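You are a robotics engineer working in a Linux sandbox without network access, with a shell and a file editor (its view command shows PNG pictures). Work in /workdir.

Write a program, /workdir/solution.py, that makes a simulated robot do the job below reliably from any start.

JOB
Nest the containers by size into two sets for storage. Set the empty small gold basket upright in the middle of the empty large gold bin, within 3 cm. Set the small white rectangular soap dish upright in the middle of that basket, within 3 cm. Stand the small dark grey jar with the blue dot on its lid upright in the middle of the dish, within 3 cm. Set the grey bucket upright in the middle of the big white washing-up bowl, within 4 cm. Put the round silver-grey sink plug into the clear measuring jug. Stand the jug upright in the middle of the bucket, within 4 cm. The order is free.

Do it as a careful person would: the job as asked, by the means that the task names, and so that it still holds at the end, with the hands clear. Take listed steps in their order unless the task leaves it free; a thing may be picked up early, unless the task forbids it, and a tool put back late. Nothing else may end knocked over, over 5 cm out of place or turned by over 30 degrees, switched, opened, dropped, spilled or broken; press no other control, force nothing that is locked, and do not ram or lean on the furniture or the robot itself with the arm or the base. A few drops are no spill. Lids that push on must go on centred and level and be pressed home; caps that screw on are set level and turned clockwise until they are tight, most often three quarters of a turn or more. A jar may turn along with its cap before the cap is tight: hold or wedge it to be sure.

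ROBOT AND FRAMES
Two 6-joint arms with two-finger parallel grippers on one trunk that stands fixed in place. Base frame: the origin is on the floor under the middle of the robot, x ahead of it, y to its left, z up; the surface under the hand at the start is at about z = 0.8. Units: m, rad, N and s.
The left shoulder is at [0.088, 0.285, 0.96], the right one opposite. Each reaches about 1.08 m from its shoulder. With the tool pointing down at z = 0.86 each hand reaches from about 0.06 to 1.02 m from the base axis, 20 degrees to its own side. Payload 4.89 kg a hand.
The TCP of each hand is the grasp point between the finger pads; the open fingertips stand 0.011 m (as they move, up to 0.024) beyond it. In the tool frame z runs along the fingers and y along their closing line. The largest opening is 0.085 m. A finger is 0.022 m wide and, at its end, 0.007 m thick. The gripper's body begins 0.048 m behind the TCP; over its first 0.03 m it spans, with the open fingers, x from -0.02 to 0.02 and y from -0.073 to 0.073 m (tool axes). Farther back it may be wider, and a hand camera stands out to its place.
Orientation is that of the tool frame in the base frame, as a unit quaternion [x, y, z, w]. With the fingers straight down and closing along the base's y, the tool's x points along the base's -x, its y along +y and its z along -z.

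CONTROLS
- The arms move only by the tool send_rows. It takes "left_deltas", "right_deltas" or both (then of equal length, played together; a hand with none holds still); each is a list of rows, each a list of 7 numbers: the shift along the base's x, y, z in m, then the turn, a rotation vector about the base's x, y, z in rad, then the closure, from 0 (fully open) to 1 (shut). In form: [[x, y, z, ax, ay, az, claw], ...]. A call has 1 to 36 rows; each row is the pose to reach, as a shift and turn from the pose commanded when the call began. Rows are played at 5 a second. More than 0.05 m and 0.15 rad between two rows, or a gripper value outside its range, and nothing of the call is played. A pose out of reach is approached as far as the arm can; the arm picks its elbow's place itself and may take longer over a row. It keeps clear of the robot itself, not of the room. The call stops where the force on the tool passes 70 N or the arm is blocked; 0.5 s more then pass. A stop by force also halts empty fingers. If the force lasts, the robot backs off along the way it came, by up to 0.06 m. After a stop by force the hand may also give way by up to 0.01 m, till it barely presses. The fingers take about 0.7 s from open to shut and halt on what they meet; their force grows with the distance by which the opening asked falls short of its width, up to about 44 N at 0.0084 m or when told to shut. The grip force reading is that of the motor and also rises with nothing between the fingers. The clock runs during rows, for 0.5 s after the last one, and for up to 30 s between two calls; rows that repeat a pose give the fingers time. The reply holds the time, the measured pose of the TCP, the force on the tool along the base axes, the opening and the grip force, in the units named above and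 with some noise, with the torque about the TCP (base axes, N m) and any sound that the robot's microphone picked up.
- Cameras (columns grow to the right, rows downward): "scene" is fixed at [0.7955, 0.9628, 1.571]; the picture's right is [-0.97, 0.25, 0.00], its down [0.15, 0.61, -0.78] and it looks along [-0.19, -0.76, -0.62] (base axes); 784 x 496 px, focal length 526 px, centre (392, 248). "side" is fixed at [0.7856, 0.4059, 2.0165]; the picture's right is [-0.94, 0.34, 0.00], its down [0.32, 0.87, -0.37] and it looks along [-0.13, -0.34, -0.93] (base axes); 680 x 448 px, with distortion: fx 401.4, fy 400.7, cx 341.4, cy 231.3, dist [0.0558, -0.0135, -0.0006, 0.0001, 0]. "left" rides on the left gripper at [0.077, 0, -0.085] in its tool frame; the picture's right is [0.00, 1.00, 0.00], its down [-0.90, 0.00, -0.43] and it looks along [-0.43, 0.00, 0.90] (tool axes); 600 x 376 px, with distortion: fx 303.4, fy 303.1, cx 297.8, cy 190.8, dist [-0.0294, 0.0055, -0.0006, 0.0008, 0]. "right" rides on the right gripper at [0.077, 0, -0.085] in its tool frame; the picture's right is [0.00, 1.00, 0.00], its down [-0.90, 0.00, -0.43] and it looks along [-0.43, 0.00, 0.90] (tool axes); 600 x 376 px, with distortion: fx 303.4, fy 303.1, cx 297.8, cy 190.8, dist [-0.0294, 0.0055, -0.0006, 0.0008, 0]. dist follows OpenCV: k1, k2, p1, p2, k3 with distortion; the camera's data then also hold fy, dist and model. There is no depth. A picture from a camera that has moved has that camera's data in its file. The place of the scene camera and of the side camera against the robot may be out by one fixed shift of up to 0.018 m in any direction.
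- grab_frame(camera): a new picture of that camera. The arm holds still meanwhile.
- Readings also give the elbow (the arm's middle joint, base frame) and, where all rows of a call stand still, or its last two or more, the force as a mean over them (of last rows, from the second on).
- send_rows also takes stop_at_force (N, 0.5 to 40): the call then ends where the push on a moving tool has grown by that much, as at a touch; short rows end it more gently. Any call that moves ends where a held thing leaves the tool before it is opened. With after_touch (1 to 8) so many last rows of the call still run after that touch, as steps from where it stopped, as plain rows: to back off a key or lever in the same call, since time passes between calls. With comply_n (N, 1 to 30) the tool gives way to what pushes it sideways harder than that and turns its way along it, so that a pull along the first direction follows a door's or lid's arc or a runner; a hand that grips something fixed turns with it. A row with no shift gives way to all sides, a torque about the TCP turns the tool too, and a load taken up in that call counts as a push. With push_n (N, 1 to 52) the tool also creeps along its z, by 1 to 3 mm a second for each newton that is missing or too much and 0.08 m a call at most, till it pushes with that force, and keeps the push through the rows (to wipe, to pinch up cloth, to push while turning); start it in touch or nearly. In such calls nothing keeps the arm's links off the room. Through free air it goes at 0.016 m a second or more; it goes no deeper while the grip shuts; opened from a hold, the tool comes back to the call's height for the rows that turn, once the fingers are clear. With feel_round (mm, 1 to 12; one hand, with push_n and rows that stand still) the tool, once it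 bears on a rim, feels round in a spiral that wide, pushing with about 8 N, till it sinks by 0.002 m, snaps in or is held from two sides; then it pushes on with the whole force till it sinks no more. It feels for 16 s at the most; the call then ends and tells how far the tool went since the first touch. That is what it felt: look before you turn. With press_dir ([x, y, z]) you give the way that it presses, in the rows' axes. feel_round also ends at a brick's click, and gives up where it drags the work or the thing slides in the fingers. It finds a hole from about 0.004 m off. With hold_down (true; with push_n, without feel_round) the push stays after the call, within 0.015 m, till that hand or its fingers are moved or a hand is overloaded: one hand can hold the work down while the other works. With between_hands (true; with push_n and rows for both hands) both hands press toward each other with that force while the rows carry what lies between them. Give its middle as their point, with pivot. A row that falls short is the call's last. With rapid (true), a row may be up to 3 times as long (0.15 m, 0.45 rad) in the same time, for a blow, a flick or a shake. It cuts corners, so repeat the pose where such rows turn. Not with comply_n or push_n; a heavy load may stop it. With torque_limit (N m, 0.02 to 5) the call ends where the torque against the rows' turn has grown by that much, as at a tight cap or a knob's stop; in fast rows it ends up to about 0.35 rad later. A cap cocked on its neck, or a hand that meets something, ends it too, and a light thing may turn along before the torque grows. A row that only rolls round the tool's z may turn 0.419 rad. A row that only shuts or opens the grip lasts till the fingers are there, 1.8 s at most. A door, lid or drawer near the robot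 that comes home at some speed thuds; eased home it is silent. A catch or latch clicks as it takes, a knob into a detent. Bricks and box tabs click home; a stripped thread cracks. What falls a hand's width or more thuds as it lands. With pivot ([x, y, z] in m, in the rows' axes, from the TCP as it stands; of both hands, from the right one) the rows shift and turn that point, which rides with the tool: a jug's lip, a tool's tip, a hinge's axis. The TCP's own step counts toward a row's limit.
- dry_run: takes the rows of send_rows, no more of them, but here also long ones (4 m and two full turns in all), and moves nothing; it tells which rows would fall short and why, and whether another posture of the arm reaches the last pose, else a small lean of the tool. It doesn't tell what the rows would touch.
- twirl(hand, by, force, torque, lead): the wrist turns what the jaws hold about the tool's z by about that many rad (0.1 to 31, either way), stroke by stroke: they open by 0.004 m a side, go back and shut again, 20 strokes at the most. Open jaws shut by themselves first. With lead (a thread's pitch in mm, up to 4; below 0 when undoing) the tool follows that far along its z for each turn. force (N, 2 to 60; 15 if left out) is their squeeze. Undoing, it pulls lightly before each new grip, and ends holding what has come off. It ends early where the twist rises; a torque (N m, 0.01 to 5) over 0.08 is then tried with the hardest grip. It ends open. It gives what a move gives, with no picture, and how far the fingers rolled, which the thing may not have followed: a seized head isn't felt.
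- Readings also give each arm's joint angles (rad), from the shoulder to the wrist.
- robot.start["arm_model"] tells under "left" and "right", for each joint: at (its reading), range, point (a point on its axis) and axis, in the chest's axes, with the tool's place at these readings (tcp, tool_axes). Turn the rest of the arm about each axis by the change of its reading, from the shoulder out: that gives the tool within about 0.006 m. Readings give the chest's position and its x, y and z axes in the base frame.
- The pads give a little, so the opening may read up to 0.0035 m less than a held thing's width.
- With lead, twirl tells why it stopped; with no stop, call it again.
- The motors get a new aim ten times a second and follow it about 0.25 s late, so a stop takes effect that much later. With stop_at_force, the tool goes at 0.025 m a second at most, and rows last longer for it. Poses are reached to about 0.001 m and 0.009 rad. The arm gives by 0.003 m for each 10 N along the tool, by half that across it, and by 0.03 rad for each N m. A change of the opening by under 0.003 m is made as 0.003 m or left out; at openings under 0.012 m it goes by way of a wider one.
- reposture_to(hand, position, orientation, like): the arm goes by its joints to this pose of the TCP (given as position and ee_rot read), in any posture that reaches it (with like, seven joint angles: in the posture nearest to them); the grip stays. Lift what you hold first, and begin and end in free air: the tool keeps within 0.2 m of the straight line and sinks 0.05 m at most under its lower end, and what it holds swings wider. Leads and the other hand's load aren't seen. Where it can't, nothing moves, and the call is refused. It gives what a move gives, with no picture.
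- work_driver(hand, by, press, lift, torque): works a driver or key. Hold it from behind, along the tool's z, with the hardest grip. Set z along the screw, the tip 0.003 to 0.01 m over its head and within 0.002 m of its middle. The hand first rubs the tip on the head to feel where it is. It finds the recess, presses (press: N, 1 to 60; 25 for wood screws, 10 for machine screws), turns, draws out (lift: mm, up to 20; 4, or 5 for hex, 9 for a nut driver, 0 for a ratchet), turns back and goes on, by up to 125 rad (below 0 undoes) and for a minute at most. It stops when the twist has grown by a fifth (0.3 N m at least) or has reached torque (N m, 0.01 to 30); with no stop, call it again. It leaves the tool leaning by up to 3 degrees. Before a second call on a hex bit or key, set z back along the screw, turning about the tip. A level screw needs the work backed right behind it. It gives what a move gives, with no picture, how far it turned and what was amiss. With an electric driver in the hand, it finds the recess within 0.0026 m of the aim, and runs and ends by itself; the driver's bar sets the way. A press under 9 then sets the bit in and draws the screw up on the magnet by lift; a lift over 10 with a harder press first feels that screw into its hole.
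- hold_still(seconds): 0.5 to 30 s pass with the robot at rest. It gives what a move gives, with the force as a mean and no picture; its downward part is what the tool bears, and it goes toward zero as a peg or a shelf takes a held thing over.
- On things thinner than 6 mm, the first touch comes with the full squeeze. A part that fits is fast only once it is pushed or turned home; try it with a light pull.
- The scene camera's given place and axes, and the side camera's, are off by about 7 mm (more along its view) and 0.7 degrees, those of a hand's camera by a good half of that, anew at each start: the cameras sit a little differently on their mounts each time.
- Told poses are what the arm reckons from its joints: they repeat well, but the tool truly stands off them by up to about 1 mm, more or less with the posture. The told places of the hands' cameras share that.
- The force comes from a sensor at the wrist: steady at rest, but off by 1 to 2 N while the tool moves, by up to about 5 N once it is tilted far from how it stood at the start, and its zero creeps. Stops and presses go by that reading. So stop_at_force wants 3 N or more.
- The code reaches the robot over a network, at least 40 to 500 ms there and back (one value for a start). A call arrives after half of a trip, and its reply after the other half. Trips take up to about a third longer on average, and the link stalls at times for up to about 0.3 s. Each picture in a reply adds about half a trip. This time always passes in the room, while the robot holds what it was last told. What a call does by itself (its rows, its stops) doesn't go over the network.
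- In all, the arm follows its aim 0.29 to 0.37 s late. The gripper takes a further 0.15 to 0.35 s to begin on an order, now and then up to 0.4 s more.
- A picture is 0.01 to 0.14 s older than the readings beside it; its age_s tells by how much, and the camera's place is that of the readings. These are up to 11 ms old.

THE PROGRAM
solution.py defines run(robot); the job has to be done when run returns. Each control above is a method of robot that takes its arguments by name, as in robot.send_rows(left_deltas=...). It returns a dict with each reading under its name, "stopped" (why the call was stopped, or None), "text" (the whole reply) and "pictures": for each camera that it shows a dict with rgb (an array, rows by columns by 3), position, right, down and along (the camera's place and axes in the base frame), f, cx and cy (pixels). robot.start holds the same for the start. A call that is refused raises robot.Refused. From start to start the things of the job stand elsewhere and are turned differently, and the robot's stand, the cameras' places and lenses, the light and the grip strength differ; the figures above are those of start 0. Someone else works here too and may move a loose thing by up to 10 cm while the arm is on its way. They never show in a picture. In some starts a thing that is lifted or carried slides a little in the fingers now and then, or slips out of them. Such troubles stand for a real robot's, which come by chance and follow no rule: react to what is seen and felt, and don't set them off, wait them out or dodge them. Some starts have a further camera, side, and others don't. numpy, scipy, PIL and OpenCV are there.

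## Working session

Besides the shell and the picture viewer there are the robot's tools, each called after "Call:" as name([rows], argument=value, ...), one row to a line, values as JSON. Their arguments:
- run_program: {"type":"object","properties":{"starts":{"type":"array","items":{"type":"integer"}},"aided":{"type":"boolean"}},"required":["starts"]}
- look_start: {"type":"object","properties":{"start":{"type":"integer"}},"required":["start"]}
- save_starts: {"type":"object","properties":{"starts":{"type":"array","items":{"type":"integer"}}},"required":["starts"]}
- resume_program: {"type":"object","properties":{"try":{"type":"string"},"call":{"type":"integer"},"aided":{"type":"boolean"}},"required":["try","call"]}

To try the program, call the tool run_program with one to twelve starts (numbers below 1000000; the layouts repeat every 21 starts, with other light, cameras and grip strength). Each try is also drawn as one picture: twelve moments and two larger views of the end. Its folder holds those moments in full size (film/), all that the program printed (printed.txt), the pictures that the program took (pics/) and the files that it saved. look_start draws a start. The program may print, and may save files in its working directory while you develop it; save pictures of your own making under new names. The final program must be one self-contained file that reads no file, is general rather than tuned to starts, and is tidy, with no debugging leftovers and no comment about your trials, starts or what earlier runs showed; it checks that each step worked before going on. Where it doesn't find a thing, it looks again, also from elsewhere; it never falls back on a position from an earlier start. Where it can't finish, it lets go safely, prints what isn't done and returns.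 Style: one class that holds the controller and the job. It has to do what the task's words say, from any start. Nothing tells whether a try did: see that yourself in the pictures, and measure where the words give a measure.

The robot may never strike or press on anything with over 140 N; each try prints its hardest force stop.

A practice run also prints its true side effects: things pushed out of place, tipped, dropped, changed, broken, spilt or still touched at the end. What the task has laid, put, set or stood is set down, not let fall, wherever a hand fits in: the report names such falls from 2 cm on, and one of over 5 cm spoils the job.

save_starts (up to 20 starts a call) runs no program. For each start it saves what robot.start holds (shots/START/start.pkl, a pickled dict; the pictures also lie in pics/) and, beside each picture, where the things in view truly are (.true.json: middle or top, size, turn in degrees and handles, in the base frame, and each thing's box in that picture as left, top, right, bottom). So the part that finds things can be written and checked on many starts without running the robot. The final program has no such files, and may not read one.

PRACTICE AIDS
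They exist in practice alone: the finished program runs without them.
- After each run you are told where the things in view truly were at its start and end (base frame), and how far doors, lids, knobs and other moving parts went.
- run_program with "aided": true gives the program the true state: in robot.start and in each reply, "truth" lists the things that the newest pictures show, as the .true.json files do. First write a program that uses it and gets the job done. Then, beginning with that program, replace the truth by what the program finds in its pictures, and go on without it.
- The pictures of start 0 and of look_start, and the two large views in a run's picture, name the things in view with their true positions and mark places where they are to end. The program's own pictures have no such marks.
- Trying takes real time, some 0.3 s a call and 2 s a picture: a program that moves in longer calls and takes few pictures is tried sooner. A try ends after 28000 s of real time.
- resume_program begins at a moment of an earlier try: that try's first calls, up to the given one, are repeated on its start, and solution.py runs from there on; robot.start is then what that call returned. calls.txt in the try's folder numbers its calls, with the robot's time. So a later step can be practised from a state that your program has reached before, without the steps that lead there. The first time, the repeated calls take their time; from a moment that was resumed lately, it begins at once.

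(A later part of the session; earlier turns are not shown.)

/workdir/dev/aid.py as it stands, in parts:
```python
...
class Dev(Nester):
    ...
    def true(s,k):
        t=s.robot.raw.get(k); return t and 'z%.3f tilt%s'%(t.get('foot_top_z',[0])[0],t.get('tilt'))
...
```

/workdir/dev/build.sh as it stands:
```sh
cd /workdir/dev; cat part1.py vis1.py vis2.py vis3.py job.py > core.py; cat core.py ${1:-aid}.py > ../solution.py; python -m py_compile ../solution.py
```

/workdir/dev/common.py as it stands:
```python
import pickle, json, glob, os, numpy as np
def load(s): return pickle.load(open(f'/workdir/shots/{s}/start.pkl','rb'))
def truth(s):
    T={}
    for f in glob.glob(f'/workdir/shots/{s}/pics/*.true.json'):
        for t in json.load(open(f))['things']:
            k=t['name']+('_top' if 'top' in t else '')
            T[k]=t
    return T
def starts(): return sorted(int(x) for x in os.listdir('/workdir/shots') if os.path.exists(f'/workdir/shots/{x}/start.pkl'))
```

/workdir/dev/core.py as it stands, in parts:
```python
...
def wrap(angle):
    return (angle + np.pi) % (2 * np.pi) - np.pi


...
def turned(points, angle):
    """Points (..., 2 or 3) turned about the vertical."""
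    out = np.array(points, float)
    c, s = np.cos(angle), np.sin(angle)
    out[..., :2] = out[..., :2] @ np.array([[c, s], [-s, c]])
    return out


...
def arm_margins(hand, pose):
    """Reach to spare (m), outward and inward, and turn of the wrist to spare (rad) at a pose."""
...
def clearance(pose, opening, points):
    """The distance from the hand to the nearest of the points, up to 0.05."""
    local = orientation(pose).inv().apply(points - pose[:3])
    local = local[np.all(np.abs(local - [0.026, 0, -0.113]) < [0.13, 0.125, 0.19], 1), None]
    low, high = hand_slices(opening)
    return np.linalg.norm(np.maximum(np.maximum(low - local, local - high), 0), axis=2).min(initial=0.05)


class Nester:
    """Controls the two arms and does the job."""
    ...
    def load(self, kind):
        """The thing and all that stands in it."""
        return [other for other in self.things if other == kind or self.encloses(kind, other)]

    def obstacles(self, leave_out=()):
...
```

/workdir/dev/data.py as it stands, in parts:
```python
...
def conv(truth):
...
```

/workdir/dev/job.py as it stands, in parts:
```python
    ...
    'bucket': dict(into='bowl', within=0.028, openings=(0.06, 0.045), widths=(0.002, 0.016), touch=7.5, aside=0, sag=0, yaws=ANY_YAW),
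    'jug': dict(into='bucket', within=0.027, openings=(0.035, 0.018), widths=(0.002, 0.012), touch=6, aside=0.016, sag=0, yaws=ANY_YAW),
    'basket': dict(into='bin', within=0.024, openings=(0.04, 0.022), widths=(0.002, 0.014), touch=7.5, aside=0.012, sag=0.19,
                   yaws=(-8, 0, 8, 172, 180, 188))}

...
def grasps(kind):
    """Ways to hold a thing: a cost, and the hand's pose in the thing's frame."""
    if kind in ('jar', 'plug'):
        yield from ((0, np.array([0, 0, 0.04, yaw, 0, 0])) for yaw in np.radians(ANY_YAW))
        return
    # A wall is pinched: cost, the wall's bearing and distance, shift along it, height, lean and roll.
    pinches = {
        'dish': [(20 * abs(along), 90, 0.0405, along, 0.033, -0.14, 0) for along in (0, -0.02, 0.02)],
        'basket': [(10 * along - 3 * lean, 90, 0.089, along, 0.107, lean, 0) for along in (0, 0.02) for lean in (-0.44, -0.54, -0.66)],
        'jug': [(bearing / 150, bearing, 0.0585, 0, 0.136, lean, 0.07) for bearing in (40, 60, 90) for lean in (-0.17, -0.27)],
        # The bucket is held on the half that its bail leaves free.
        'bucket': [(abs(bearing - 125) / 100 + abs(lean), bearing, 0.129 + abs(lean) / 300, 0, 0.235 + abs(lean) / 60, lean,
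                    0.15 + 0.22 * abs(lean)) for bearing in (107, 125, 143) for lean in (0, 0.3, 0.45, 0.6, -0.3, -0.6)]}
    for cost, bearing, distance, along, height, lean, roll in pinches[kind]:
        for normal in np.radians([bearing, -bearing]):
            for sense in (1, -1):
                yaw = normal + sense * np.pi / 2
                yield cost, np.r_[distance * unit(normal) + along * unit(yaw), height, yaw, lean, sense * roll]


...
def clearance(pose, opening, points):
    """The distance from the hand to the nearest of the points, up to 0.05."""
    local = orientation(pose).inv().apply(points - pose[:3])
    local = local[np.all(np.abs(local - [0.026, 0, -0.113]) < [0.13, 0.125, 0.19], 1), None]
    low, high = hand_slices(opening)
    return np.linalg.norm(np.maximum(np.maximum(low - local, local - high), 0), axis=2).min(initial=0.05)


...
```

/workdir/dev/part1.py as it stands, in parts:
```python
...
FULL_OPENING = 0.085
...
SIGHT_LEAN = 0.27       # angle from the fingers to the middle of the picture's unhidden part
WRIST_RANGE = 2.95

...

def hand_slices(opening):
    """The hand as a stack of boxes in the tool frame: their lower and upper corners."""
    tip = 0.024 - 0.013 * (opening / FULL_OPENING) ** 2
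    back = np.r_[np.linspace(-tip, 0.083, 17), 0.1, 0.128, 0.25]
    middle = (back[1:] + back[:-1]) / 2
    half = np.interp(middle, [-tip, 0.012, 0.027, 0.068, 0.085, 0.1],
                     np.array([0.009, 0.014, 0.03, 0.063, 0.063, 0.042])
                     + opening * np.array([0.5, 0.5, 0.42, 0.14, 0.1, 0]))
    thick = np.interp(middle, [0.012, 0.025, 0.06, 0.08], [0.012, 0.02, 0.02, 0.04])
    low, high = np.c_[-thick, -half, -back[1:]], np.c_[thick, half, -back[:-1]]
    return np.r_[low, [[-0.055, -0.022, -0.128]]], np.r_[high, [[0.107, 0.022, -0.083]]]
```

```bash
cd /workdir/dev; cat aid.py tail.py; cat tp.py; cat data.py; cat mont.py; cat lib.py
```

```text
import pickle, traceback, time
NAMES={'tape basket':'basket','party goods bin':'bin','soap dish':'dish','cleaning putty jar':'jar','bucket':'bucket','washing up bowl':'bowl','plug':'plug','measuring jug':'jug'}
PERIOD={'jar':0,'plug':0,'jug':2*np.pi,'bucket':2*np.pi}
class Spy:
    def __init__(s, r): s.r=r; s.start=r.start; s.Refused=r.Refused; s.n=0; s.T={}; s.raw={}; s.meta=[]; s.tag=''
    def __getattr__(s, k):
        def f(**kw):
            s.n+=1; return getattr(s.r,k)(**kw)
        return f
    def grab_frame(s, camera):
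        s.n+=1; o=s.r.grab_frame(camera=camera)
        for t in o.get('truth') or []:
            k=NAMES.get(t['name'])
            if not k or ('centre' not in t and k!='bin'): continue
            c=np.array(t.get('centre') or t['top']); yaw=np.radians(t['yaw']+{'basket':90,'bin':90,'bucket':-90}.get(k,0))
            if k=='jug': c[:2]-=0.0145*unit(yaw)
            new=np.r_[c[:2],yaw]
            if k in s.T and np.linalg.norm(new[:2]-s.T[k][:2])>0.015 and k not in s.own.busy: s.own.log('!! MOVED',k,np.round((new-s.T[k])[:2],3),round(np.degrees(wrap(yaw-s.T[k][2]))),s.tag)
            s.T[k]=new; s.raw[k]=t
        m={k:v for k,v in o['pictures'][camera].items() if k!='rgb'}; n=s.own
        m.update(tag=s.tag,cam=camera,truth=o.get('truth'),pose=n.measured(n.hand),opening=max(n.reading[n.hand+'_width'],0),call=s.n,mount=n.mount.get(camera),things={k:v.copy() for k,v in n.things.items()},feet={k:n.foot(k) for k in n.things})
        s.meta.append(m); return o
class Dev(Nester):
    def __init__(s, robot):
        s.out=open('log.txt','w'); s.busy=(); super().__init__(Spy(robot)); s.robot.own=s
    def log(s,*a): print('[%d %.0f]'%(s.robot.n,s.reading['time_s']),*a,file=s.out,flush=True)
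    def err(s,k,p=None):
        t=s.robot.T.get(k); p=s.things.get(k) if p is None else p
        if t is None or p is None: return '-' if p is None else '(%.3f %.3f %.0f)'%(p[0],p[1],np.degrees(p[2]))
        per=PERIOD.get(k,np.pi); a=0 if not per else np.degrees((p[2]-t[2]+per/2)%per-per/2)
        return '(%.0f %.0f %.0f°)'%(*(p[:2]-t[:2])*1000,a)
    def true(s,k):
        t=s.robot.raw.get(k); return t and 'z%.3f tilt%s'%(t.get('foot_top_z',[0])[0],t.get('tilt'))
    def play(s,poses,**o):
        ok=super().play(poses,**o); h=s.hand
        if not ok: s.log('  short',np.round(s.pose[h][:3]-poses[-1][:3],3),'z %.3f'%s.pose[h][2],'w',s.reading[h+'_width'],s.reading[h+'_ft_force'],str(s.reading['stopped'])[:90])
        return ok
    def survey(s,kinds,*a):
        s.robot.tag='survey'; super().survey(kinds,*a); s.log('survey',*[k+s.err(k) for k in kinds])
    def look(s,k):
        s.robot.tag='look '+k; n=len(s.robot.meta); ok=super().look(k); s.busy=()
        sc=[refine(j,s.views,s.things[j],s.foot(j))[1] for j in s.things if k in s.things and np.linalg.norm(s.things[j][:2]-s.things[k][:2])<0.06]
        s.log('look',k,ok,len(s.robot.meta)-n,s.err(k),np.round(sc,2),'off %.3f'%s.offset(k) if k in STEPS and k in s.things else '',s.true(k)); return ok
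    def glance(s,k,*a):
        s.robot.tag='glance '+k+(' held' if s.opening[s.hand]==0 else ''); r=super().glance(k,*a)
        s.log('  '+s.robot.tag,*([s.err(k,r[0]),'%.2f'%r[1],s.err(k,r[2]),'%.2f'%r[3]] if isinstance(r,tuple) else [r,s.err(k)]),'w',s.reading[s.hand+'_width'],*[j+' '+str(s.true(j))+s.err(j,s.carried(j)) for j in s.busy[-1:]]); return r
    def carried(s,k):
        h=s.pose[s.hand]; yaw=h[3]-s.grasp[3]; return np.r_[h[:2]-turned(s.grasp[:2],yaw),yaw]
    def choose_grasp(s,k,f):
        t=time.time(); g=super().choose_grasp(k,f)
        if g is None: s.log('  no grasp'); return g
        p=s.hand_pose(k,g); c,l=s.landing(k,g); s.grasp=g
        s.log('  grasp',np.round(p,2),'clear %.3f'%clearance(p,STEPS[k]['openings'][0],s.obstacles([k])),'land',np.round(l,2),'cost %.2f clear %.3f'%(c,clearance(l,STEPS[k]['openings'][1],s.obstacles(s.load(k)))),'%.1fs'%(time.time()-t)); return g
    def take(s,k,*a):
        ok=super().take(k,*a)
        if ok: s.busy=s.load(k)
        else: s.log('  take failed',s.reading[s.hand+'_width'])
        return ok
    def bring(s,k,*a):
        ok=super().bring(k,*a); h=s.hand; s.log('  bring',ok,'z %.3f'%s.pose[h][2],'w',s.reading[h+'_width'],s.reading[h+'_ft_force'],s.reading[h+'_moment']); return ok
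    def lower(s,k,goal,*a):
        ok=super().lower(k,goal,*a); s.log('  lower',ok,'dz %.4f'%(s.pose[s.hand][2]-goal[2])); return ok
def run(robot):
    d=Dev(robot)
    try: d.run()
    except Exception: d.log(traceback.format_exc()); print('CRASH')
    pickle.dump(d.robot.meta,open('meta.pkl','wb'))


def run(robot):
    Nester(robot).run()
exec(open('core.py').read())
from data import conv
import common, json, glob, time
np.set_printoptions(suppress=True,linewidth=200)
class R: pass
for s in common.starts()[:20]:
    R.start=common.load(s); n=Nester(R); T={}
    for q in (s,s+21):
        for f in glob.glob(f'../shots/{q}/pics/*.true.json'): T.update(conv(json.load(open(f))['things']))
    T.pop('box',None); n.things=T; out=[]; t=time.time()
    for k in STEPS:
        n.hand=THINGS[k]['hand']; g=n.choose_grasp(k,[])
        if g is None: out.append(k+' NONE'); continue
        p=n.hand_pose(k,g); c,l=n.landing(k,g); load=n.load(k)
        out.append('%s y%.1f>%.1f l%.2f c%.0f/%.0f r%.0f'%(k[:3],wrap(p[3]),wrap(l[3]),p[4],1000*clearance(p,STEPS[k]['openings'][0],n.obstacles([k])),1000*clearance(l,STEPS[k]['openings'][1],n.obstacles(load)),1000*min(arm_margins(n.hand,p)[0],arm_margins(n.hand,l)[0]))+(' b%.0f'%np.degrees(np.arctan2(g[1],g[0])) if k in('jug','bucket') else ''))
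        n.pose[n.hand]=l; n.follow(k,g,load)
    print(s,' | '.join(out),'%.0fs'%(time.time()-t))
import pickle, glob, json, os, cv2, numpy as np
NAMES={'tape basket':'basket','party goods bin':'bin','soap dish':'dish','cleaning putty jar':'jar','bucket':'bucket','washing up bowl':'bowl','plug':'plug','measuring jug':'jug','empty sheet box':'box'}
def conv(truth):
    out={}
    for t in truth or []:
        k=NAMES.get(t['name'])
        if not k or ('centre' not in t and k!='bin'): continue
        c=np.array(t.get('centre') or t['top']); yaw=np.radians(t['yaw']+{'basket':90,'bin':90,'bucket':-90}.get(k,0))
        if k=='jug': c[:2]-=0.0145*np.array([np.cos(yaw),np.sin(yaw)])
        out[k]=np.array([c[0],c[1],yaw])
    return out
def loadrun(d):
    d='/workdir/runs/'+d
    meta=pickle.load(open(d+'/meta.pkl','rb'))
    files=sorted((f for f in glob.glob(d+'/pics/*.png') if not os.path.basename(f).startswith('000')),key=lambda f:int(os.path.basename(f).split('_')[0]))
    assert len(files)==len(meta),(len(files),len(meta))
    for m,f in zip(meta,files):
        m['rgb']=np.ascontiguousarray(cv2.imread(f)[...,::-1]); m['T']=conv(m['truth']); m['file']=f
    return meta
import cv2, numpy as np
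def montage(ims, cols, path, scale=1.0, labels=None):
    h=max(i.shape[0] for i in ims); w=max(i.shape[1] for i in ims)
    rows=(len(ims)+cols-1)//cols
    M=np.zeros((rows*h,cols*w,3),np.uint8)
    for k,i in enumerate(ims):
        i=np.ascontiguousarray(i).copy()
        if i.ndim==2: i=np.dstack([i]*3)
        if labels: cv2.putText(i,str(labels[k]),(5,22),0,0.7,(255,0,255),2)
        M[k//cols*h:k//cols*h+i.shape[0],k%cols*w:k%cols*w+i.shape[1]]=i
    if scale!=1: M=cv2.resize(M,None,fx=scale,fy=scale,interpolation=cv2.INTER_AREA if scale<1 else cv2.INTER_CUBIC)
    cv2.imwrite(path,M[...,::-1])
from data import *
from mont import *
import time,sys
runs=sorted(os.path.basename(d) for d in glob.glob('../runs/01[01]_*'))
CAL=pickle.load(open('cal2.pkl','rb'))
PERIOD={'jar':0,'plug':0,'jug':2*np.pi,'bucket':2*np.pi}
def err(k,p,t):
    per=PERIOD.get(k,np.pi); a=0 if not per else np.degrees((p[2]-t[2]+per/2)%per-per/2)
    return np.r_[(p[:2]-t[:2])*1000,a]
```

View /workdir/start0/pics/000_scene.png

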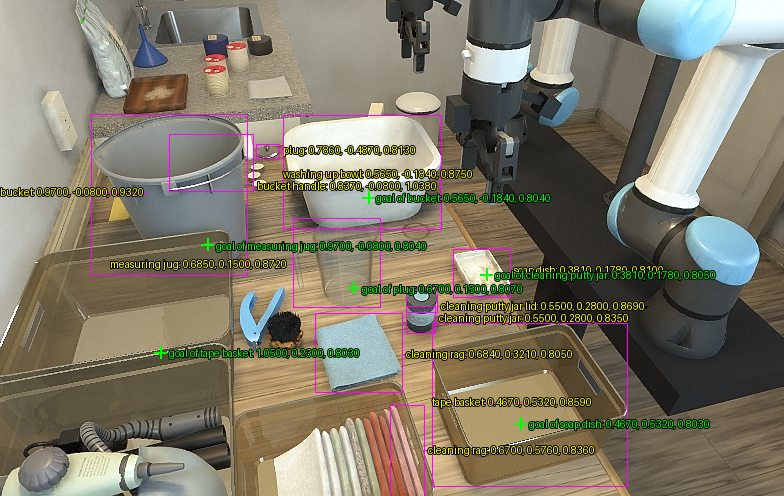

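```bash
cd /workdir/dev; cat > tp2.py <<'E'
exec(open('core.py').read())
from data import conv
import common, json, glob, time
np.set_printoptions(suppress=True,linewidth=200)
for s in common.starts()[:20]:
    T={}
    for q in (s,s+21):
        for f in glob.glob(f'../shots/{q}/pics/*.true.json'): T.update(conv(json.load(open(f))['things']))
    print(s,*['%s %.2f %.2f %4.0f'%(k[:3],T[k][0],T[k][1],np.degrees(wrap(T[k][2]))) for k in ('basket','bin','bucket','bowl','jug')])
import pickle
m=common.load(0)['arm_model']['left']; print(m if not isinstance(m,dict) else {k:(v if k!='joints' else [j['range'] for j in v]) for k,v in m.items()})
E
python tp2.py
```

```text
0 bas 0.47 0.53    0 bin 1.05 0.23   -1 buc 0.97 -0.08 -180 bow 0.56 -0.18  179 jug 0.67 0.15    0
1 bas 0.41 0.34    0 bin 1.00 0.13   -1 buc 0.92 -0.18 -180 bow 0.51 -0.25 -179 jug 0.59 0.04   10
2 bas 0.48 0.44    0 bin 1.05 0.18   -1 buc 0.94 -0.12  -93 bow 0.56 -0.17  172 jug 0.67 0.10    0
3 bas 0.50 0.44    0 bin 1.05 0.13   -1 buc 0.97 -0.18 -180 bow 0.55 -0.27 -175 jug 0.67 -0.01 -176
4 bas 0.51 0.48    0 bin 1.05 0.18   -1 buc 0.97 -0.13 -180 bow 0.52 -0.19   86 jug 0.62 0.10    5
5 bas 0.44 0.37    0 bin 1.00 0.13   -1 buc 0.92 -0.18 -180 bow 0.47 -0.24  176 jug 0.62 0.05    0
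6 bas 0.47 0.34    0 bin 1.05 0.13   -1 buc 0.93 -0.18   93 bow 0.58 -0.20 -178 jug 0.67 0.05    0
7 bas 0.45 0.42    0 bin 1.00 0.13   -1 buc 0.92 -0.18 -180 bow 0.48 -0.21  179 jug 0.60 0.05  176
8 bas 0.39 0.42    0 bin 1.00 0.23   -1 buc 0.92 -0.08 -180 bow 0.54 -0.14   97 jug 0.62 0.15    0
9 bas 0.42 0.47    0 bin 1.00 0.18   -1 buc 0.92 -0.13 -180 bow 0.45 -0.21 -170 jug 0.55 0.05    1
10 bas 0.34 0.43    0 bin 0.95 0.13   -1 buc 0.87 -0.18 -180 bow 0.42 -0.21   91 jug 0.57 0.05    0
11 bas 0.51 0.52    0 bin 1.05 0.18   -1 buc 0.94 -0.14  -87 bow 0.57 -0.18  -90 jug 0.67 0.10    0
12 bas 0.45 0.44    0 bin 1.00 0.13   -1 buc 0.92 -0.18 -180 bow 0.56 -0.24  -92 jug 0.56 0.05  164
13 bas 0.49 0.39    0 bin 1.05 0.13   -1 buc 0.93 -0.18  -91 bow 0.52 -0.20    0 jug 0.67 0.05    0
14 bas 0.47 0.43    0 bin 1.05 0.13   -1 buc 0.97 -0.18 -180 bow 0.55 -0.25 -168 jug 0.67 0.05    0
15 bas 0.46 0.50    0 bin 1.00 0.18   -1 buc 0.92 -0.13 -180 bow 0.52 -0.18  -90 jug 0.62 0.10    0
16 bas 0.45 0.46    0 bin 1.00 0.13   -1 buc 0.92 -0.18 -180 bow 0.52 -0.23  -90 jug 0.60 0.05  176
17 bas 0.40 0.46    0 bin 1.00 0.13   -1 buc 0.92 -0.18 -180 bow 0.48 -0.25   -6 jug 0.57 0.06    8
19 bas 0.44 0.45    0 bin 1.00 0.23   -1 buc 0.92 -0.08 -180 bow 0.50 -0.13   85 jug 0.62 0.15    0
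20 bas 0.46 0.42    0 bin 1.00 0.13   -1 buc 0.92 -0.18 -180 bow 0.46 -0.21    5 jug 0.67 0.06    0
{'at': [-0.20228, -0.14399, 0.0, 1.60483, 1.46136, 1.56992, -0.2042], 'range': [[-2.96706, 2.96706], [-1.65806, 1.95477], [0.0, 0.0], [0.03491, 2.86234], [-1.15192, 4.76475], [-2.96706, 2.96706], [-3.05433, 3.05433]], 'point': [[0.06, 0.42, 0.0], [0.0877, 0.2848, 0.0], [0.0877, 0.2848, 0.0], [0.0017, 0.4009, 0.4206], [0.3834, 0.4792, 0.4636], [0.4089, 0.3548, 0.4636], [0.5069, 0.3748, 0.3637]], 'axis': [[0.0, 0.0, -1.0], [-0.2009, 0.9796, 0.0], [0.0, 0.0, 0.0], [-0.2009, 0.9796, 0.0], [0.2009, -0.9796, 0.0], [0.9796, 0.2009, 0.0005], [-0.0007, 0.0007, 1.0]], 'slides': [False, False, False, False, False, False, False], 'tcp': [0.507, 0.3747, 0.2216], 'tool_axes': [[-1.0, 0.0019, -0.0007], [0.0019, 1.0, -0.0007], [0.0007, -0.0007, -1.0]]}
```

```bash
cd /workdir/dev; cat > tp3.py <<'E'
exec(open('core.py').read())
from data import conv
import common, json, glob, time
np.set_printoptions(suppress=True,linewidth=200,precision=3)
class R: pass
for s in (2,0,3,10):
    R.start=common.load(s); n=Nester(R); T={}
    for q in (s,s+21):
        for f in glob.glob(f'../shots/{q}/pics/*.true.json'): T.update(conv(json.load(open(f))['things']))
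    T.pop('box',None); n.things=T; n.hand='left'
    x,y,yaw=T['bin']; obst=n.obstacles(['basket'])
    print('start',s)
    for lean,hs in ((-0.44,(165,172,180,188,195)),(-0.2,(172,180,188)),(0.44,(0,)),(0.3,(0,)),(0.15,(0,)),(0,(0,))):
      for sense in (1,-1):
        for h in hs:
            head=yaw+np.radians(h)
            pose=np.r_[np.array([x,y])+turned([0,sense*(0.089-0.012)],head),0.803+0.107,head,lean,0]
            print(lean,sense,h,np.array(arm_margins('left',pose)),'%.3f'%clearance(pose,0.022,obst),end=' | ')
        print()
E
python tp3.py
```

```text
start 2
-0.44 1 165 [-0.009  0.706 -0.1  ] 0.010 | -0.44 1 172 [-0.019  0.717 -0.16 ] 0.003 | -0.44 1 180 [-0.033  0.731 -0.02 ] 0.000 | -0.44 1 188 [-0.048  0.747  0.118] 0.000 | -0.44 1 195 [-0.062  0.762  0.24 ] 0.000 | 
-0.44 -1 165 [-0.015  0.714  0.052] 0.000 | -0.44 -1 172 [-0.006  0.703 -0.07 ] 0.000 | -0.44 -1 180 [ 0.004  0.694 -0.173] 0.000 | -0.44 -1 188 [ 0.011  0.687 -0.03 ] 0.003 | -0.44 -1 195 [0.015 0.683 0.096] 0.010 | 
-0.2 1 172 [-0.073  0.772 -0.159] 0.006 | -0.2 1 180 [-0.085  0.784 -0.017] 0.004 | -0.2 1 188 [-0.097  0.797  0.124] 0.001 | 
-0.2 -1 172 [-0.06   0.759 -0.068] 0.001 | -0.2 -1 180 [-0.05   0.749 -0.172] 0.004 | -0.2 -1 188 [-0.041  0.74  -0.027] 0.006 | 
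0.44 1 0 [0.004 0.694 2.931] 0.000 | 
0.44 -1 0 [-0.033  0.731  2.779] 0.000 | 
0.3 1 0 [-0.026  0.725  2.931] 0.000 | 
0.3 -1 0 [-0.062  0.762  2.775] 0.000 | 
0.15 1 0 [-0.062  0.761  2.931] 0.004 | 
0.15 -1 0 [-0.097  0.796  2.776] 0.004 | 
0 1 0 [-0.1    0.797  2.931] 0.004 | 
0 -1 0 [-0.133  0.83   2.78 ] 0.004 | 
start 0
-0.44 1 165 [ 0.006  0.692 -0.05 ] 0.010 | -0.44 1 172 [-0.004  0.702 -0.174] 0.003 | -0.44 1 180 [-0.018  0.716 -0.069] 0.000 | -0.44 1 188 [-0.032  0.731  0.07 ] 0.000 | -0.44 1 195 [-0.046  0.745  0.192] 0.000 | 
-0.44 -1 165 [-0.009  0.707  0.102] 0.000 | -0.44 -1 172 [ 0.001  0.697 -0.02 ] 0.000 | -0.44 -1 180 [ 0.011  0.686 -0.16 ] 0.000 | -0.44 -1 188 [ 0.019  0.678 -0.082] 0.003 | -0.44 -1 195 [0.024 0.673 0.044] 0.010 | 
-0.2 1 172 [-0.058  0.757 -0.174] 0.006 | -0.2 1 180 [-0.07   0.769 -0.066] 0.004 | -0.2 1 188 [-0.082  0.782  0.075] 0.001 | 
-0.2 -1 172 [-0.053  0.752 -0.016] 0.001 | -0.2 -1 180 [-0.043  0.741 -0.159] 0.004 | -0.2 -1 188 [-0.033  0.732 -0.08 ] 0.006 | 
0.44 1 0 [0.011 0.686 2.918] 0.000 | 
0.44 -1 0 [-0.018  0.716  2.827] 0.000 | 
0.3 1 0 [-0.019  0.718  2.917] 0.000 | 
0.3 -1 0 [-0.047  0.746  2.825] 0.000 | 
0.15 1 0 [-0.055  0.753  2.917] 0.004 | 
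0.15 -1 0 [-0.082  0.781  2.825] 0.004 | 
0 1 0 [-0.093  0.79   2.918] 0.004 | 
0 -1 0 [-0.119  0.816  2.828] 0.004 | 
start 3
-0.44 1 165 [-0.026  0.723 -0.148] 0.010 | -0.44 1 172 [-0.037  0.735 -0.112] 0.003 | -0.44 1 180 [-0.051  0.749  0.027] 0.000 | -0.44 1 188 [-0.066  0.765  0.165] 0.000 | -0.44 1 195 [-0.08   0.78   0.287] 0.000 | 
-0.44 -1 165 [-0.024  0.722  0.002] 0.000 | -0.44 -1 172 [-0.015  0.713 -0.12 ] 0.000 | -0.44 -1 180 [-0.006  0.704 -0.123] 0.000 | -0.44 -1 188 [-0.     0.698  0.02 ] 0.003 | -0.44 -1 195 [0.003 0.695 0.148] 0.010 | 
-0.2 1 172 [-0.09   0.789 -0.11 ] 0.006 | -0.2 1 180 [-0.102  0.801  0.032] 0.004 | -0.2 1 188 [-0.114  0.814  0.172] 0.001 | 
-0.2 -1 172 [-0.069  0.768 -0.118] 0.001 | -0.2 -1 180 [-0.06   0.758 -0.121] 0.004 | -0.2 -1 188 [-0.051  0.75   0.024] 0.006 | 
0.44 1 0 [-0.006  0.704  2.881] 0.000 | 
0.44 -1 0 [-0.051  0.749  2.732] 0.000 | 
0.3 1 0 [-0.036  0.735  2.88 ] 0.000 | 
0.3 -1 0 [-0.079  0.779  2.727] 0.000 | 
0.15 1 0 [-0.072  0.77   2.88 ] 0.004 | 
0.15 -1 0 [-0.113  0.813  2.728] 0.004 | 
0 1 0 [-0.109  0.806  2.881] 0.004 | 
0 -1 0 [-0.149  0.847  2.733] 0.004 | 
start 10
-0.44 1 165 [ 0.066  0.63  -0.175] 0.010 | -0.44 1 172 [ 0.055  0.642 -0.085] 0.003 | -0.44 1 180 [0.04  0.657 0.055] 0.000 | -0.44 1 188 [0.024 0.674 0.195] 0.000 | -0.44 1 195 [0.01  0.689 0.317] 0.000 | 
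-0.44 -1 165 [ 0.073  0.624 -0.006] 0.000 | -0.44 -1 172 [ 0.082  0.615 -0.13 ] 0.000 | -0.44 -1 180 [ 0.09   0.606 -0.111] 0.000 | -0.44 -1 188 [0.096 0.601 0.034] 0.003 | -0.44 -1 195 [0.099 0.598 0.164] 0.010 | 
-0.2 1 172 [ 0.002  0.696 -0.083] 0.006 | -0.2 1 180 [-0.011  0.708  0.059] 0.004 | -0.2 1 188 [-0.023  0.721  0.199] 0.001 | 
-0.2 -1 172 [ 0.027  0.67  -0.129] 0.001 | -0.2 -1 180 [ 0.036  0.66  -0.11 ] 0.004 | -0.2 -1 188 [0.045 0.652 0.037] 0.006 | 
0.44 1 0 [0.09  0.606 2.869] 0.000 | 
0.44 -1 0 [0.04  0.657 2.703] 0.000 | 
0.3 1 0 [0.06  0.637 2.868] 0.000 | 
0.3 -1 0 [0.012 0.687 2.699] 0.000 | 
0.15 1 0 [0.024 0.672 2.869] 0.004 | 
0.15 -1 0 [-0.022  0.72   2.701] 0.004 | 
0 1 0 [-0.013  0.708  2.871] 0.004 | 
0 -1 0 [-0.058  0.753  2.707] 0.004 | 
```

```bash
cd /workdir/dev; python - <<'E'
import re
p=open('part1.py').read()
i=p.index('def hand_slices')
p=p[:i]+'''def hand_boxes(opening):
    """The hand as boxes in the tool frame, by their lower and upper corners: fingers, body, camera."""
    tip = 0.024 - 0.013 * (opening / FULL_OPENING) ** 2
    back = np.linspace(-tip, 0.092, 21)
    middle = (back[1:] + back[:-1]) / 2
    half = np.interp(middle, [-tip, 0.012, 0.027, 0.06, 0.072, 0.092],
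                     np.array([0.009, 0.014, 0.03, 0.061, 0.061, 0.044])
                     + opening * np.array([0.5, 0.5, 0.5, 0.15, 0.13, 0.3]))
    thick = np.interp(middle, [0.012, 0.025], [0.012, 0.018])
    return (np.r_[np.c_[-thick, -half, -back[1:]], [[-0.04, -0.042, -0.25], [-0.055, -0.022, -0.128]]],
            np.r_[np.c_[thick, half, -back[:-1]], [[0.04, 0.042, -0.068], [0.107, 0.022, -0.083]]])
'''
p=p.replace('WRIST_RANGE = 2.95','WRIST_RANGE = 3.0')
open('part1.py','w').write(p)
for f in ('vis1.py','job.py'):
    s=open(f).read().replace('hand_slices','hand_boxes'); open(f,'w').write(s)
s=open('job.py').read()
s=s.replace("yaws=(-8, 0, 8, 172, 180, 188))","yaws=(-13, -7, 0, 7, 13, 167, 173, 180, 187, 193))")
s=s.replace("within=0.027, openings=(0.035, 0.018), widths=(0.002, 0.012), touch=6, aside=0.016","within=0.03, openings=(0.035, 0.018), widths=(0.002, 0.012), touch=6, aside=0.02")
s=s.replace("for lean in (-0.44, -0.54, -0.66)]","for lean in (-0.44, -0.52, -0.6, -0.7)]")
open('job.py','w').write(s)
E
sh build.sh; python tp.py
```

```text
0 dis y-1.6>-1.6 l-0.14 c50/14 r460 | jar y0.0>0.5 l0.00 c50/15 r405 | plu y0.8>1.6 l0.00 c50/0 r75 | buc y0.3>0.2 l0.60 c50/50 r37 b107 | jug y-2.3>-2.7 l-0.17 c50/10 r90 b-40 | bas y0.0>-2.9 l-0.44 c32/9 r39 4s
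1 dis y-1.6>-1.6 l-0.14 c49/14 r375 | jar y1.6>2.6 l0.00 c14/15 r413 | plu y0.7>1.7 l0.00 c50/0 r201 | buc y0.3>0.0 l0.30 c50/50 r26 b107 | jug y1.0>0.5 l-0.17 c50/10 r114 b-40 | bas y0.0>-2.9 l-0.44 c31/9 r66 4s
2 dis y-1.6>-1.6 l-0.14 c30/14 r456 | jar y0.0>0.5 l0.00 c39/15 r389 | plu y-2.3>-1.6 l0.00 c50/0 r108 | buc y0.9>1.2 l0.00 c50/50 r16 b-125 | jug y0.9>0.7 l-0.17 c34/10 r32 b-40 | bas y0.0>-2.9 l-0.44 c32/9 r30 3s
3 dis y-1.6>-1.6 l-0.14 c50/14 r370 | jar y0.0>0.5 l0.00 c50/15 r369 | plu y-2.2>-1.5 l0.00 c50/0 r166 | buc y0.3>0.1 l0.60 c50/50 r46 b107 | jug y0.9>0.3 l-0.17 c50/10 r134 b-40 | bas y0.0>-2.9 l-0.44 c31/9 r18 4s
4 dis y-1.6>-1.6 l-0.14 c50/14 r459 | jar y-1.0>-0.5 l0.00 c35/15 r389 | plu y0.9>1.7 l0.00 c15/0 r142 | buc y0.3>0.2 l0.60 c50/50 r43 b107 | jug y-0.8>-1.2 l-0.17 c50/10 r47 b40 | bas y0.0>-2.9 l-0.44 c31/9 r30 4s
5 dis y-1.6>-1.6 l-0.14 c50/14 r389 | jar y0.0>0.5 l0.00 c27/15 r413 | plu y0.9>1.6 l0.00 c17/0 r177 | buc y0.3>0.2 l0.30 c50/50 r26 b107 | jug y0.9>0.4 l-0.17 c50/10 r99 b-40 | bas y0.0>-2.9 l-0.44 c32/9 r66 5s
6 dis y-1.6>-1.6 l-0.14 c27/14 r342 | jar y1.6>2.6 l0.00 c16/15 r369 | plu y-2.4>-1.6 l0.00 c50/0 r139 | buc y-0.9>-1.0 l0.00 c50/50 r105 b125 | jug y-0.9>-1.1 l-0.17 c50/10 r44 b40 | bas y0.0>-2.9 l-0.44 c32/9 r18 3s
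7 dis y-1.6>-1.6 l-0.14 c50/14 r443 | jar y0.0>0.5 l0.00 c35/15 r413 | plu y-2.5>-1.6 l0.00 c50/0 r180 | buc y0.3>0.2 l0.30 c50/50 r26 b107 | jug y0.8>0.5 l-0.17 c50/10 r135 b-40 | bas y0.0>-2.9 l-0.44 c31/9 r66 4s
8 dis y1.6>1.6 l-0.14 c42/14 r561 | jar y-1.3>-0.5 l0.00 c5/15 r452 | plu y-2.7>-1.6 l0.00 c50/0 r110 | buc y0.3>0.1 l0.45 c50/50 r51 b107 | jug y0.9>0.6 l-0.17 c40/10 r40 b-40 | bas y0.0>-2.9 l-0.44 c31/9 r88 2s
9 dis y-1.6>-1.6 l-0.14 c50/14 r425 | jar y0.0>0.5 l0.00 c46/15 r435 | plu y-2.6>-1.6 l0.00 c50/0 r228 | buc y0.3>0.2 l0.30 c50/50 r22 b107 | jug y-0.9>-1.2 l-0.17 c50/10 r136 b40 | bas y0.0>-2.9 l-0.44 c31/9 r79 4s
10 dis y-1.6>-1.6 l-0.14 c22/14 r455 | jar y-0.3>0.5 l0.00 c50/15 r456 | plu y-2.6>-1.6 l0.00 c50/0 r214 | buc y0.6>0.5 l0.45 c50/50 r45 b125 | jug y0.9>0.5 l-0.17 c50/10 r138 b-40 | bas y0.0>-2.9 l-0.44 c31/9 r113 4s
11 dis y-1.6>-1.6 l-0.14 c29/14 r377 | jar y0.0>0.5 l0.00 c50/15 r389 | plu y-2.5>-1.6 l0.00 c50/0 r108 | buc y1.0>1.0 l0.00 c50/50 r40 b-125 | jug y0.9>0.6 l-0.17 c39/10 r32 b-40 | bas y0.0>-2.9 l-0.44 c31/9 r30 5s
12 dis y-1.6>-1.6 l-0.14 c50/14 r512 | jar y-1.0>-0.5 l0.00 c26/15 r413 | plu y-2.7>-1.9 l0.00 c50/0 r218 | buc y0.3>0.2 l0.30 c50/50 r26 b107 | jug y0.6>0.5 l-0.17 c50/10 r146 b-40 | bas y0.0>-2.9 l-0.44 c31/9 r66 3s
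13 dis y-1.6>-1.6 l-0.14 c50/14 r482 | jar y0.0>0.5 l0.00 c47/15 r369 | plu y-2.3>-1.6 l0.00 c50/0 r139 | buc y0.9>1.0 l0.00 c50/50 r55 b-125 | jug y0.9>0.6 l-0.17 c43/10 r59 b-40 | bas y0.0>-2.9 l-0.44 c31/9 r18 4s
14 dis y-1.6>-1.6 l-0.14 c50/14 r399 | jar y0.0>0.5 l0.00 c50/15 r369 | plu y0.6>1.6 l0.00 c50/0 r139 | buc y0.3>0.2 l0.60 c50/50 r46 b107 | jug y0.9>0.4 l-0.17 c50/10 r59 b-40 | bas y0.0>-2.9 l-0.44 c32/9 r18 4s
15 dis y-1.6>-1.6 l-0.14 c48/14 r479 | jar y-0.3>0.5 l0.00 c50/15 r435 | plu y-2.5>-1.6 l0.00 c50/0 r144 | buc y0.3>0.3 l0.30 c50/50 r22 b107 | jug y0.9>0.5 l-0.17 c39/10 r71 b-40 | bas y0.0>-2.9 l-0.44 c32/9 r79 4s
16 dis y-1.6>-1.6 l-0.14 c45/14 r410 | jar y-0.3>0.5 l0.00 c34/15 r413 | plu y-2.6>-1.6 l0.00 c50/0 r181 | buc y0.3>0.3 l0.30 c50/50 r26 b107 | jug y0.8>0.5 l-0.17 c50/10 r127 b-40 | bas y0.0>-2.9 l-0.44 c32/9 r66 4s
17 dis y-1.6>-1.6 l-0.14 c35/14 r407 | jar y-1.0>-0.5 l0.00 c19/15 r413 | plu y0.6>1.7 l0.00 c32/0 r205 | buc y0.3>0.2 l0.30 c50/50 r26 b107 | jug y-0.7>-1.2 l-0.17 c50/10 r108 b40 | bas y0.0>-2.9 l-0.44 c32/9 r66 4s
19 dis y-1.6>-1.6 l-0.14 c27/14 r570 | jar y1.6>2.6 l0.00 c25/15 r452 | plu y-2.7>-1.6 l0.00 c38/0 r110 | buc y0.3>0.2 l0.45 c50/50 r51 b107 | jug y0.9>0.7 l-0.17 c50/10 r40 b-40 | bas y0.0>-2.9 l-0.44 c31/9 r88 2s
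20 dis y-1.6>-1.6 l-0.14 c50/14 r472 | jar y0.0>0.5 l0.00 c50/15 r413 | plu y0.7>1.6 l0.00 c50/0 r137 | buc y0.3>0.1 l0.30 c50/50 r26 b107 | jug y0.9>0.6 l-0.17 c50/10 r58 b-40 | bas y0.0>-2.9 l-0.44 c31/9 r66 6s
```

Call:
run_program(starts=[0,2,3,8], aided=true)

```text
start 0: the program ran to its end; ended at 827 s after 381 calls; force stops 0; side effects: jug tipped; dust brush was pushed out of place; jug was dropped, not set down; picture: runs/012_start0/film.png
truly, at the start (base frame, m): tape basket middle [0.467, 0.532, 0.859], turned -90.0 degrees; party goods bin top [1.05, 0.23, 0.803], turned -91.0 degrees; soap dish middle [0.381, 0.178, 0.81], turned -90.0 degrees; tape basket top [0.467, 0.532, 0.803], turned -90.0 degrees; cleaning putty jar middle [0.55, 0.28, 0.835], turned -90.0 degrees; soap dish top [0.381, 0.178, 0.805], turned -90.0 degrees; bucket middle [0.97, -0.08, 0.932], turned -90.0 degrees; basin top [0.565, -0.184, 0.804], turned 179.0 degrees; plug middle [0.786, -0.487, 0.813], turned 134.0 degrees; measuring jug middle [0.685, 0.15, 0.872], turned 0.0 degrees; bucket top [0.97, -0.08, 0.804], turned -90.0 degrees; cleaning putty jar lid middle [0.55, 0.28, 0.869], turned -90.0 degrees; washing up bowl middle [0.565, -0.184, 0.875], turned 179.0 degrees; bucket handle middle [0.837, -0.08, 1.038], turned to 93.0 degrees (shut 93.0, open -93.0); cleaning rag middle [0.684, 0.321, 0.805], its own corners [[0.62, 0.388, 0.801], [0.619, 0.385, 0.803], [0.616, 0.383, 0.805], [0.625, 0.389, 0.808]], 27% lying open; cleaning rag middle [0.67, 0.576, 0.836], its own corners [[0.7, 0.649, 0.806], [0.696, 0.646, 0.805], [0.692, 0.646, 0.804], [0.682, 0.649, 0.804]], 11% lying open
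truly, at the end (base frame, m): tape basket middle [1.056, 0.218, 0.862], turned 102.0 degrees; party goods bin top [1.05, 0.229, 0.803], turned -91.0 degrees; soap dish middle [1.059, 0.218, 0.816], turned 102.0 degrees; tape basket top [1.056, 0.218, 0.806], turned 102.0 degrees; cleaning putty jar middle [1.058, 0.217, 0.846], turned 132.0 degrees; soap dish top [1.059, 0.218, 0.811], turned 102.0 degrees; bucket middle [0.56, -0.184, 0.936], turned -90.0 degrees; basin top [0.565, -0.184, 0.804], turned 179.0 degrees; plug middle [0.801, 0.313, 0.813], turned -8.0 degrees; measuring jug middle [0.778, 0.179, 0.856], turned -40.0 degrees; bucket top [0.56, -0.184, 0.808], turned -90.0 degrees; empty sheet box middle [0.47, -0.42, 0.865], turned -110.0 degrees; bucket handle middle [0.427, -0.183, 1.042], turned to 93.0 degrees (shut 93.0, open -93.0)
truly, parts that move: bucket handle turns from 93 (shut) to -93 (open) degrees: 93 at the start, 93 to 93 on the way, 93 at the end; staple remover handle turns from 0 (shut) to 16 (open) degrees: -0 at the start, -0 to -0 on the way, -0 at the end
Not done: the plug does not stand in the jug.
Not done: the bucket does not stand in the bowl.
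Not done: the jug does not stand in the bucket.

start 2: the program ran to its end; ended at 959 s after 437 calls; force stops 1, the hardest at 78 N; side effects: jug tipped; jug was dropped, not set down; measuring jug was let fall 39 cm into its place; picture: runs/012_start2/film.png
truly, at the start (base frame, m): tape basket middle [0.484, 0.436, 0.859], turned -90.0 degrees; party goods bin top [1.05, 0.179, 0.803], turned -91.0 degrees; soap dish middle [0.392, 0.209, 0.81], turned -90.0 degrees; tape basket top [0.484, 0.436, 0.803], turned -90.0 degrees; cleaning putty jar middle [0.55, 0.23, 0.835], turned -90.0 degrees; soap dish top [0.392, 0.209, 0.805], turned -90.0 degrees; bucket middle [0.941, -0.125, 0.932], turned -3.0 degrees; basin top [0.558, -0.165, 0.804], turned 172.0 degrees; plug middle [0.747, -0.491, 0.813], turned 4.0 degrees; measuring jug middle [0.685, 0.1, 0.872], turned 0.0 degrees; bucket top [0.941, -0.125, 0.804], turned -3.0 degrees; washing up bowl middle [0.558, -0.165, 0.875], turned 172.0 degrees; cleaning putty jar lid middle [0.55, 0.23, 0.869], turned -90.0 degrees; cleaning rag middle [0.684, 0.271, 0.805], its own corners [[0.62, 0.338, 0.801], [0.619, 0.334, 0.803], [0.616, 0.333, 0.805], [0.625, 0.339, 0.808]], 27% lying open; empty sheet box middle [0.47, -0.47, 0.865], turned -110.0 degrees; bucket handle middle [0.934, -0.258, 1.038], turned to 93.0 degrees (shut 93.0, open -93.0)
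truly, at the end (base frame, m): tape basket middle [0.804, 0.299, 0.891], turned -179.0 degrees; party goods bin top [1.087, 0.161, 0.803], turned -90.0 degrees; soap dish middle [0.818, 0.348, 0.826], turned 179.0 degrees; tape basket top [0.804, 0.282, 0.838], turned -179.0 degrees; cleaning putty jar middle [0.841, 0.367, 0.851], turned 178.0 degrees; soap dish top [0.818, 0.346, 0.821], turned 179.0 degrees; bucket middle [0.527, -0.156, 0.936], turned 7.0 degrees; basin top [0.558, -0.165, 0.804], turned 172.0 degrees; plug middle [0.582, -0.116, 0.836], turned -176.0 degrees; measuring jug middle [0.534, -0.181, 0.87], turned -38.0 degrees; bucket top [0.527, -0.156, 0.808], turned 7.0 degrees; bucket handle middle [0.542, -0.288, 1.042], turned to 93.0 degrees (shut 93.0, open -93.0); empty sheet box middle [0.47, -0.47, 0.865], turned -110.0 degrees
truly, parts that move: bucket handle turns from 93 (shut) to -93 (open) degrees: 93 at the start, 93 to 93 on the way, 93 at the end; staple remover handle turns from 0 (shut) to 16 (open) degrees: -0 at the start, -0 to -0 on the way, -0 at the end
Not done: the plug does not stand in the jug.
Not done: the bucket does not stand in the bowl.
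Not done: the jug does not stand in the bucket.
Not done: the basket does not stand in the bin.

start 3: the program ran to its end; ended at 942 s after 435 calls; force stops 0; side effects: jug tipped; jug was dropped, not set down; picture: runs/012_start3/film.png
truly, at the start (base frame, m): tape basket middle [0.503, 0.438, 0.859], turned -90.0 degrees; party goods bin top [1.05, 0.129, 0.803], turned -91.0 degrees; soap dish middle [0.478, 0.06, 0.81], turned -90.0 degrees; tape basket top [0.503, 0.438, 0.803], turned -90.0 degrees; cleaning putty jar middle [0.55, 0.18, 0.835], turned -90.0 degrees; soap dish top [0.478, 0.06, 0.805], turned -90.0 degrees; bucket middle [0.97, -0.18, 0.932], turned -90.0 degrees; basin top [0.549, -0.274, 0.804], turned -175.0 degrees; plug middle [0.752, -0.572, 0.813], turned -34.0 degrees; measuring jug middle [0.654, -0.007, 0.872], turned -176.0 degrees; bucket top [0.97, -0.18, 0.804], turned -90.0 degrees; cleaning putty jar lid middle [0.55, 0.18, 0.869], turned -90.0 degrees; washing up bowl middle [0.549, -0.274, 0.875], turned -175.0 degrees; bucket handle middle [0.837, -0.18, 1.038], turned to 93.0 degrees (shut 93.0, open -93.0); cleaning rag middle [0.684, 0.221, 0.805], its own corners [[0.62, 0.288, 0.801], [0.619, 0.284, 0.803], [0.616, 0.283, 0.805], [0.625, 0.289, 0.808]], 27% lying open; empty sheet box middle [0.47, -0.52, 0.865], turned -110.0 degrees
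truly, at the end (base frame, m): tape basket middle [0.499, 0.439, 0.859], turned -91.0 degrees; party goods bin top [1.05, 0.129, 0.803], turned -91.0 degrees; soap dish middle [0.533, 0.448, 0.813], turned -92.0 degrees; tape basket top [0.499, 0.439, 0.803], turned -91.0 degrees; cleaning putty jar middle [0.55, 0.455, 0.848], turned -62.0 degrees; soap dish top [0.533, 0.448, 0.808], turned -92.0 degrees; bucket middle [0.545, -0.274, 0.936], turned -97.0 degrees; basin top [0.549, -0.274, 0.804], turned -175.0 degrees; plug middle [0.466, 0.402, 0.857], turned -26.0 degrees; measuring jug middle [0.459, 0.445, 0.865], turned 170.0 degrees; bucket top [0.545, -0.274, 0.808], turned -97.0 degrees; bucket handle middle [0.414, -0.258, 1.042], turned to 93.0 degrees (shut 93.0, open -93.0); empty sheet box middle [0.47, -0.52, 0.865], turned -110.0 degrees; cleaning putty jar lid middle [0.558, 0.454, 0.881], turned -62.0 degrees
truly, parts that move: bucket handle turns from 93 (shut) to -93 (open) degrees: 93 at the start, 93 to 93 on the way, 93 at the end; staple remover handle turns from 0 (shut) to 16 (open) degrees: -0 at the start, -0 to -0 on the way, -0 at the end
Not done: the plug does not stand in the jug.
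Not done: the bucket does not stand in the bowl.
Not done: the jug does not stand in the bucket.
Not done: the basket does not stand in the bin.

start 8: the program ran to its end; ended at 827 s after 380 calls; force stops 0; side effects: jug was dropped, not set down; picture: runs/012_start8/film.png
truly, at the start (base frame, m): tape basket middle [0.394, 0.42, 0.859], turned -90.0 degrees; party goods bin top [1.0, 0.229, 0.803], turned -91.0 degrees; soap dish middle [0.412, 0.217, 0.81], turned -90.0 degrees; tape basket top [0.394, 0.42, 0.803], turned -90.0 degrees; cleaning putty jar middle [0.5, 0.28, 0.835], turned -90.0 degrees; soap dish top [0.412, 0.217, 0.805], turned -90.0 degrees; bucket middle [0.92, -0.08, 0.932], turned -90.0 degrees; basin top [0.539, -0.143, 0.804], turned 97.0 degrees; plug middle [0.583, -0.484, 0.813], turned 102.0 degrees; measuring jug middle [0.635, 0.15, 0.872], turned 0.0 degrees; bucket top [0.92, -0.08, 0.804], turned -90.0 degrees; washing up bowl middle [0.539, -0.143, 0.875], turned 97.0 degrees; bucket handle middle [0.787, -0.08, 1.038], turned to 93.0 degrees (shut 93.0, open -93.0); cleaning putty jar lid middle [0.5, 0.28, 0.869], turned -90.0 degrees
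truly, at the end (base frame, m): tape basket middle [0.998, 0.217, 0.862], turned 102.0 degrees; party goods bin top [1.0, 0.229, 0.803], turned -91.0 degrees; soap dish middle [0.998, 0.219, 0.816], turned 102.0 degrees; tape basket top [0.998, 0.217, 0.806], turned 102.0 degrees; cleaning putty jar middle [1.0, 0.218, 0.846], turned 147.0 degrees; soap dish top [0.998, 0.219, 0.811], turned 102.0 degrees; bucket middle [0.553, -0.137, 0.936], turned -91.0 degrees; basin top [0.54, -0.144, 0.804], turned 96.0 degrees; plug middle [0.552, 0.068, 0.833], turned -16.0 degrees; measuring jug middle [0.559, 0.075, 0.884], turned -105.0 degrees; bucket top [0.553, -0.137, 0.808], turned -91.0 degrees; empty sheet box middle [0.42, -0.42, 0.865], turned -110.0 degrees
truly, parts that move: bucket handle turns from 93 (shut) to -93 (open) degrees: 93 at the start, 93 to 93 on the way, 93 at the end; staple remover handle turns from 0 (shut) to 16 (open) degrees: -0 at the start, -0 to -0 on the way, -0 at the end
Not done: the plug does not stand in the jug.
Not done: the bucket does not stand in the bowl.
Not done: the jug does not stand in the bucket.
```

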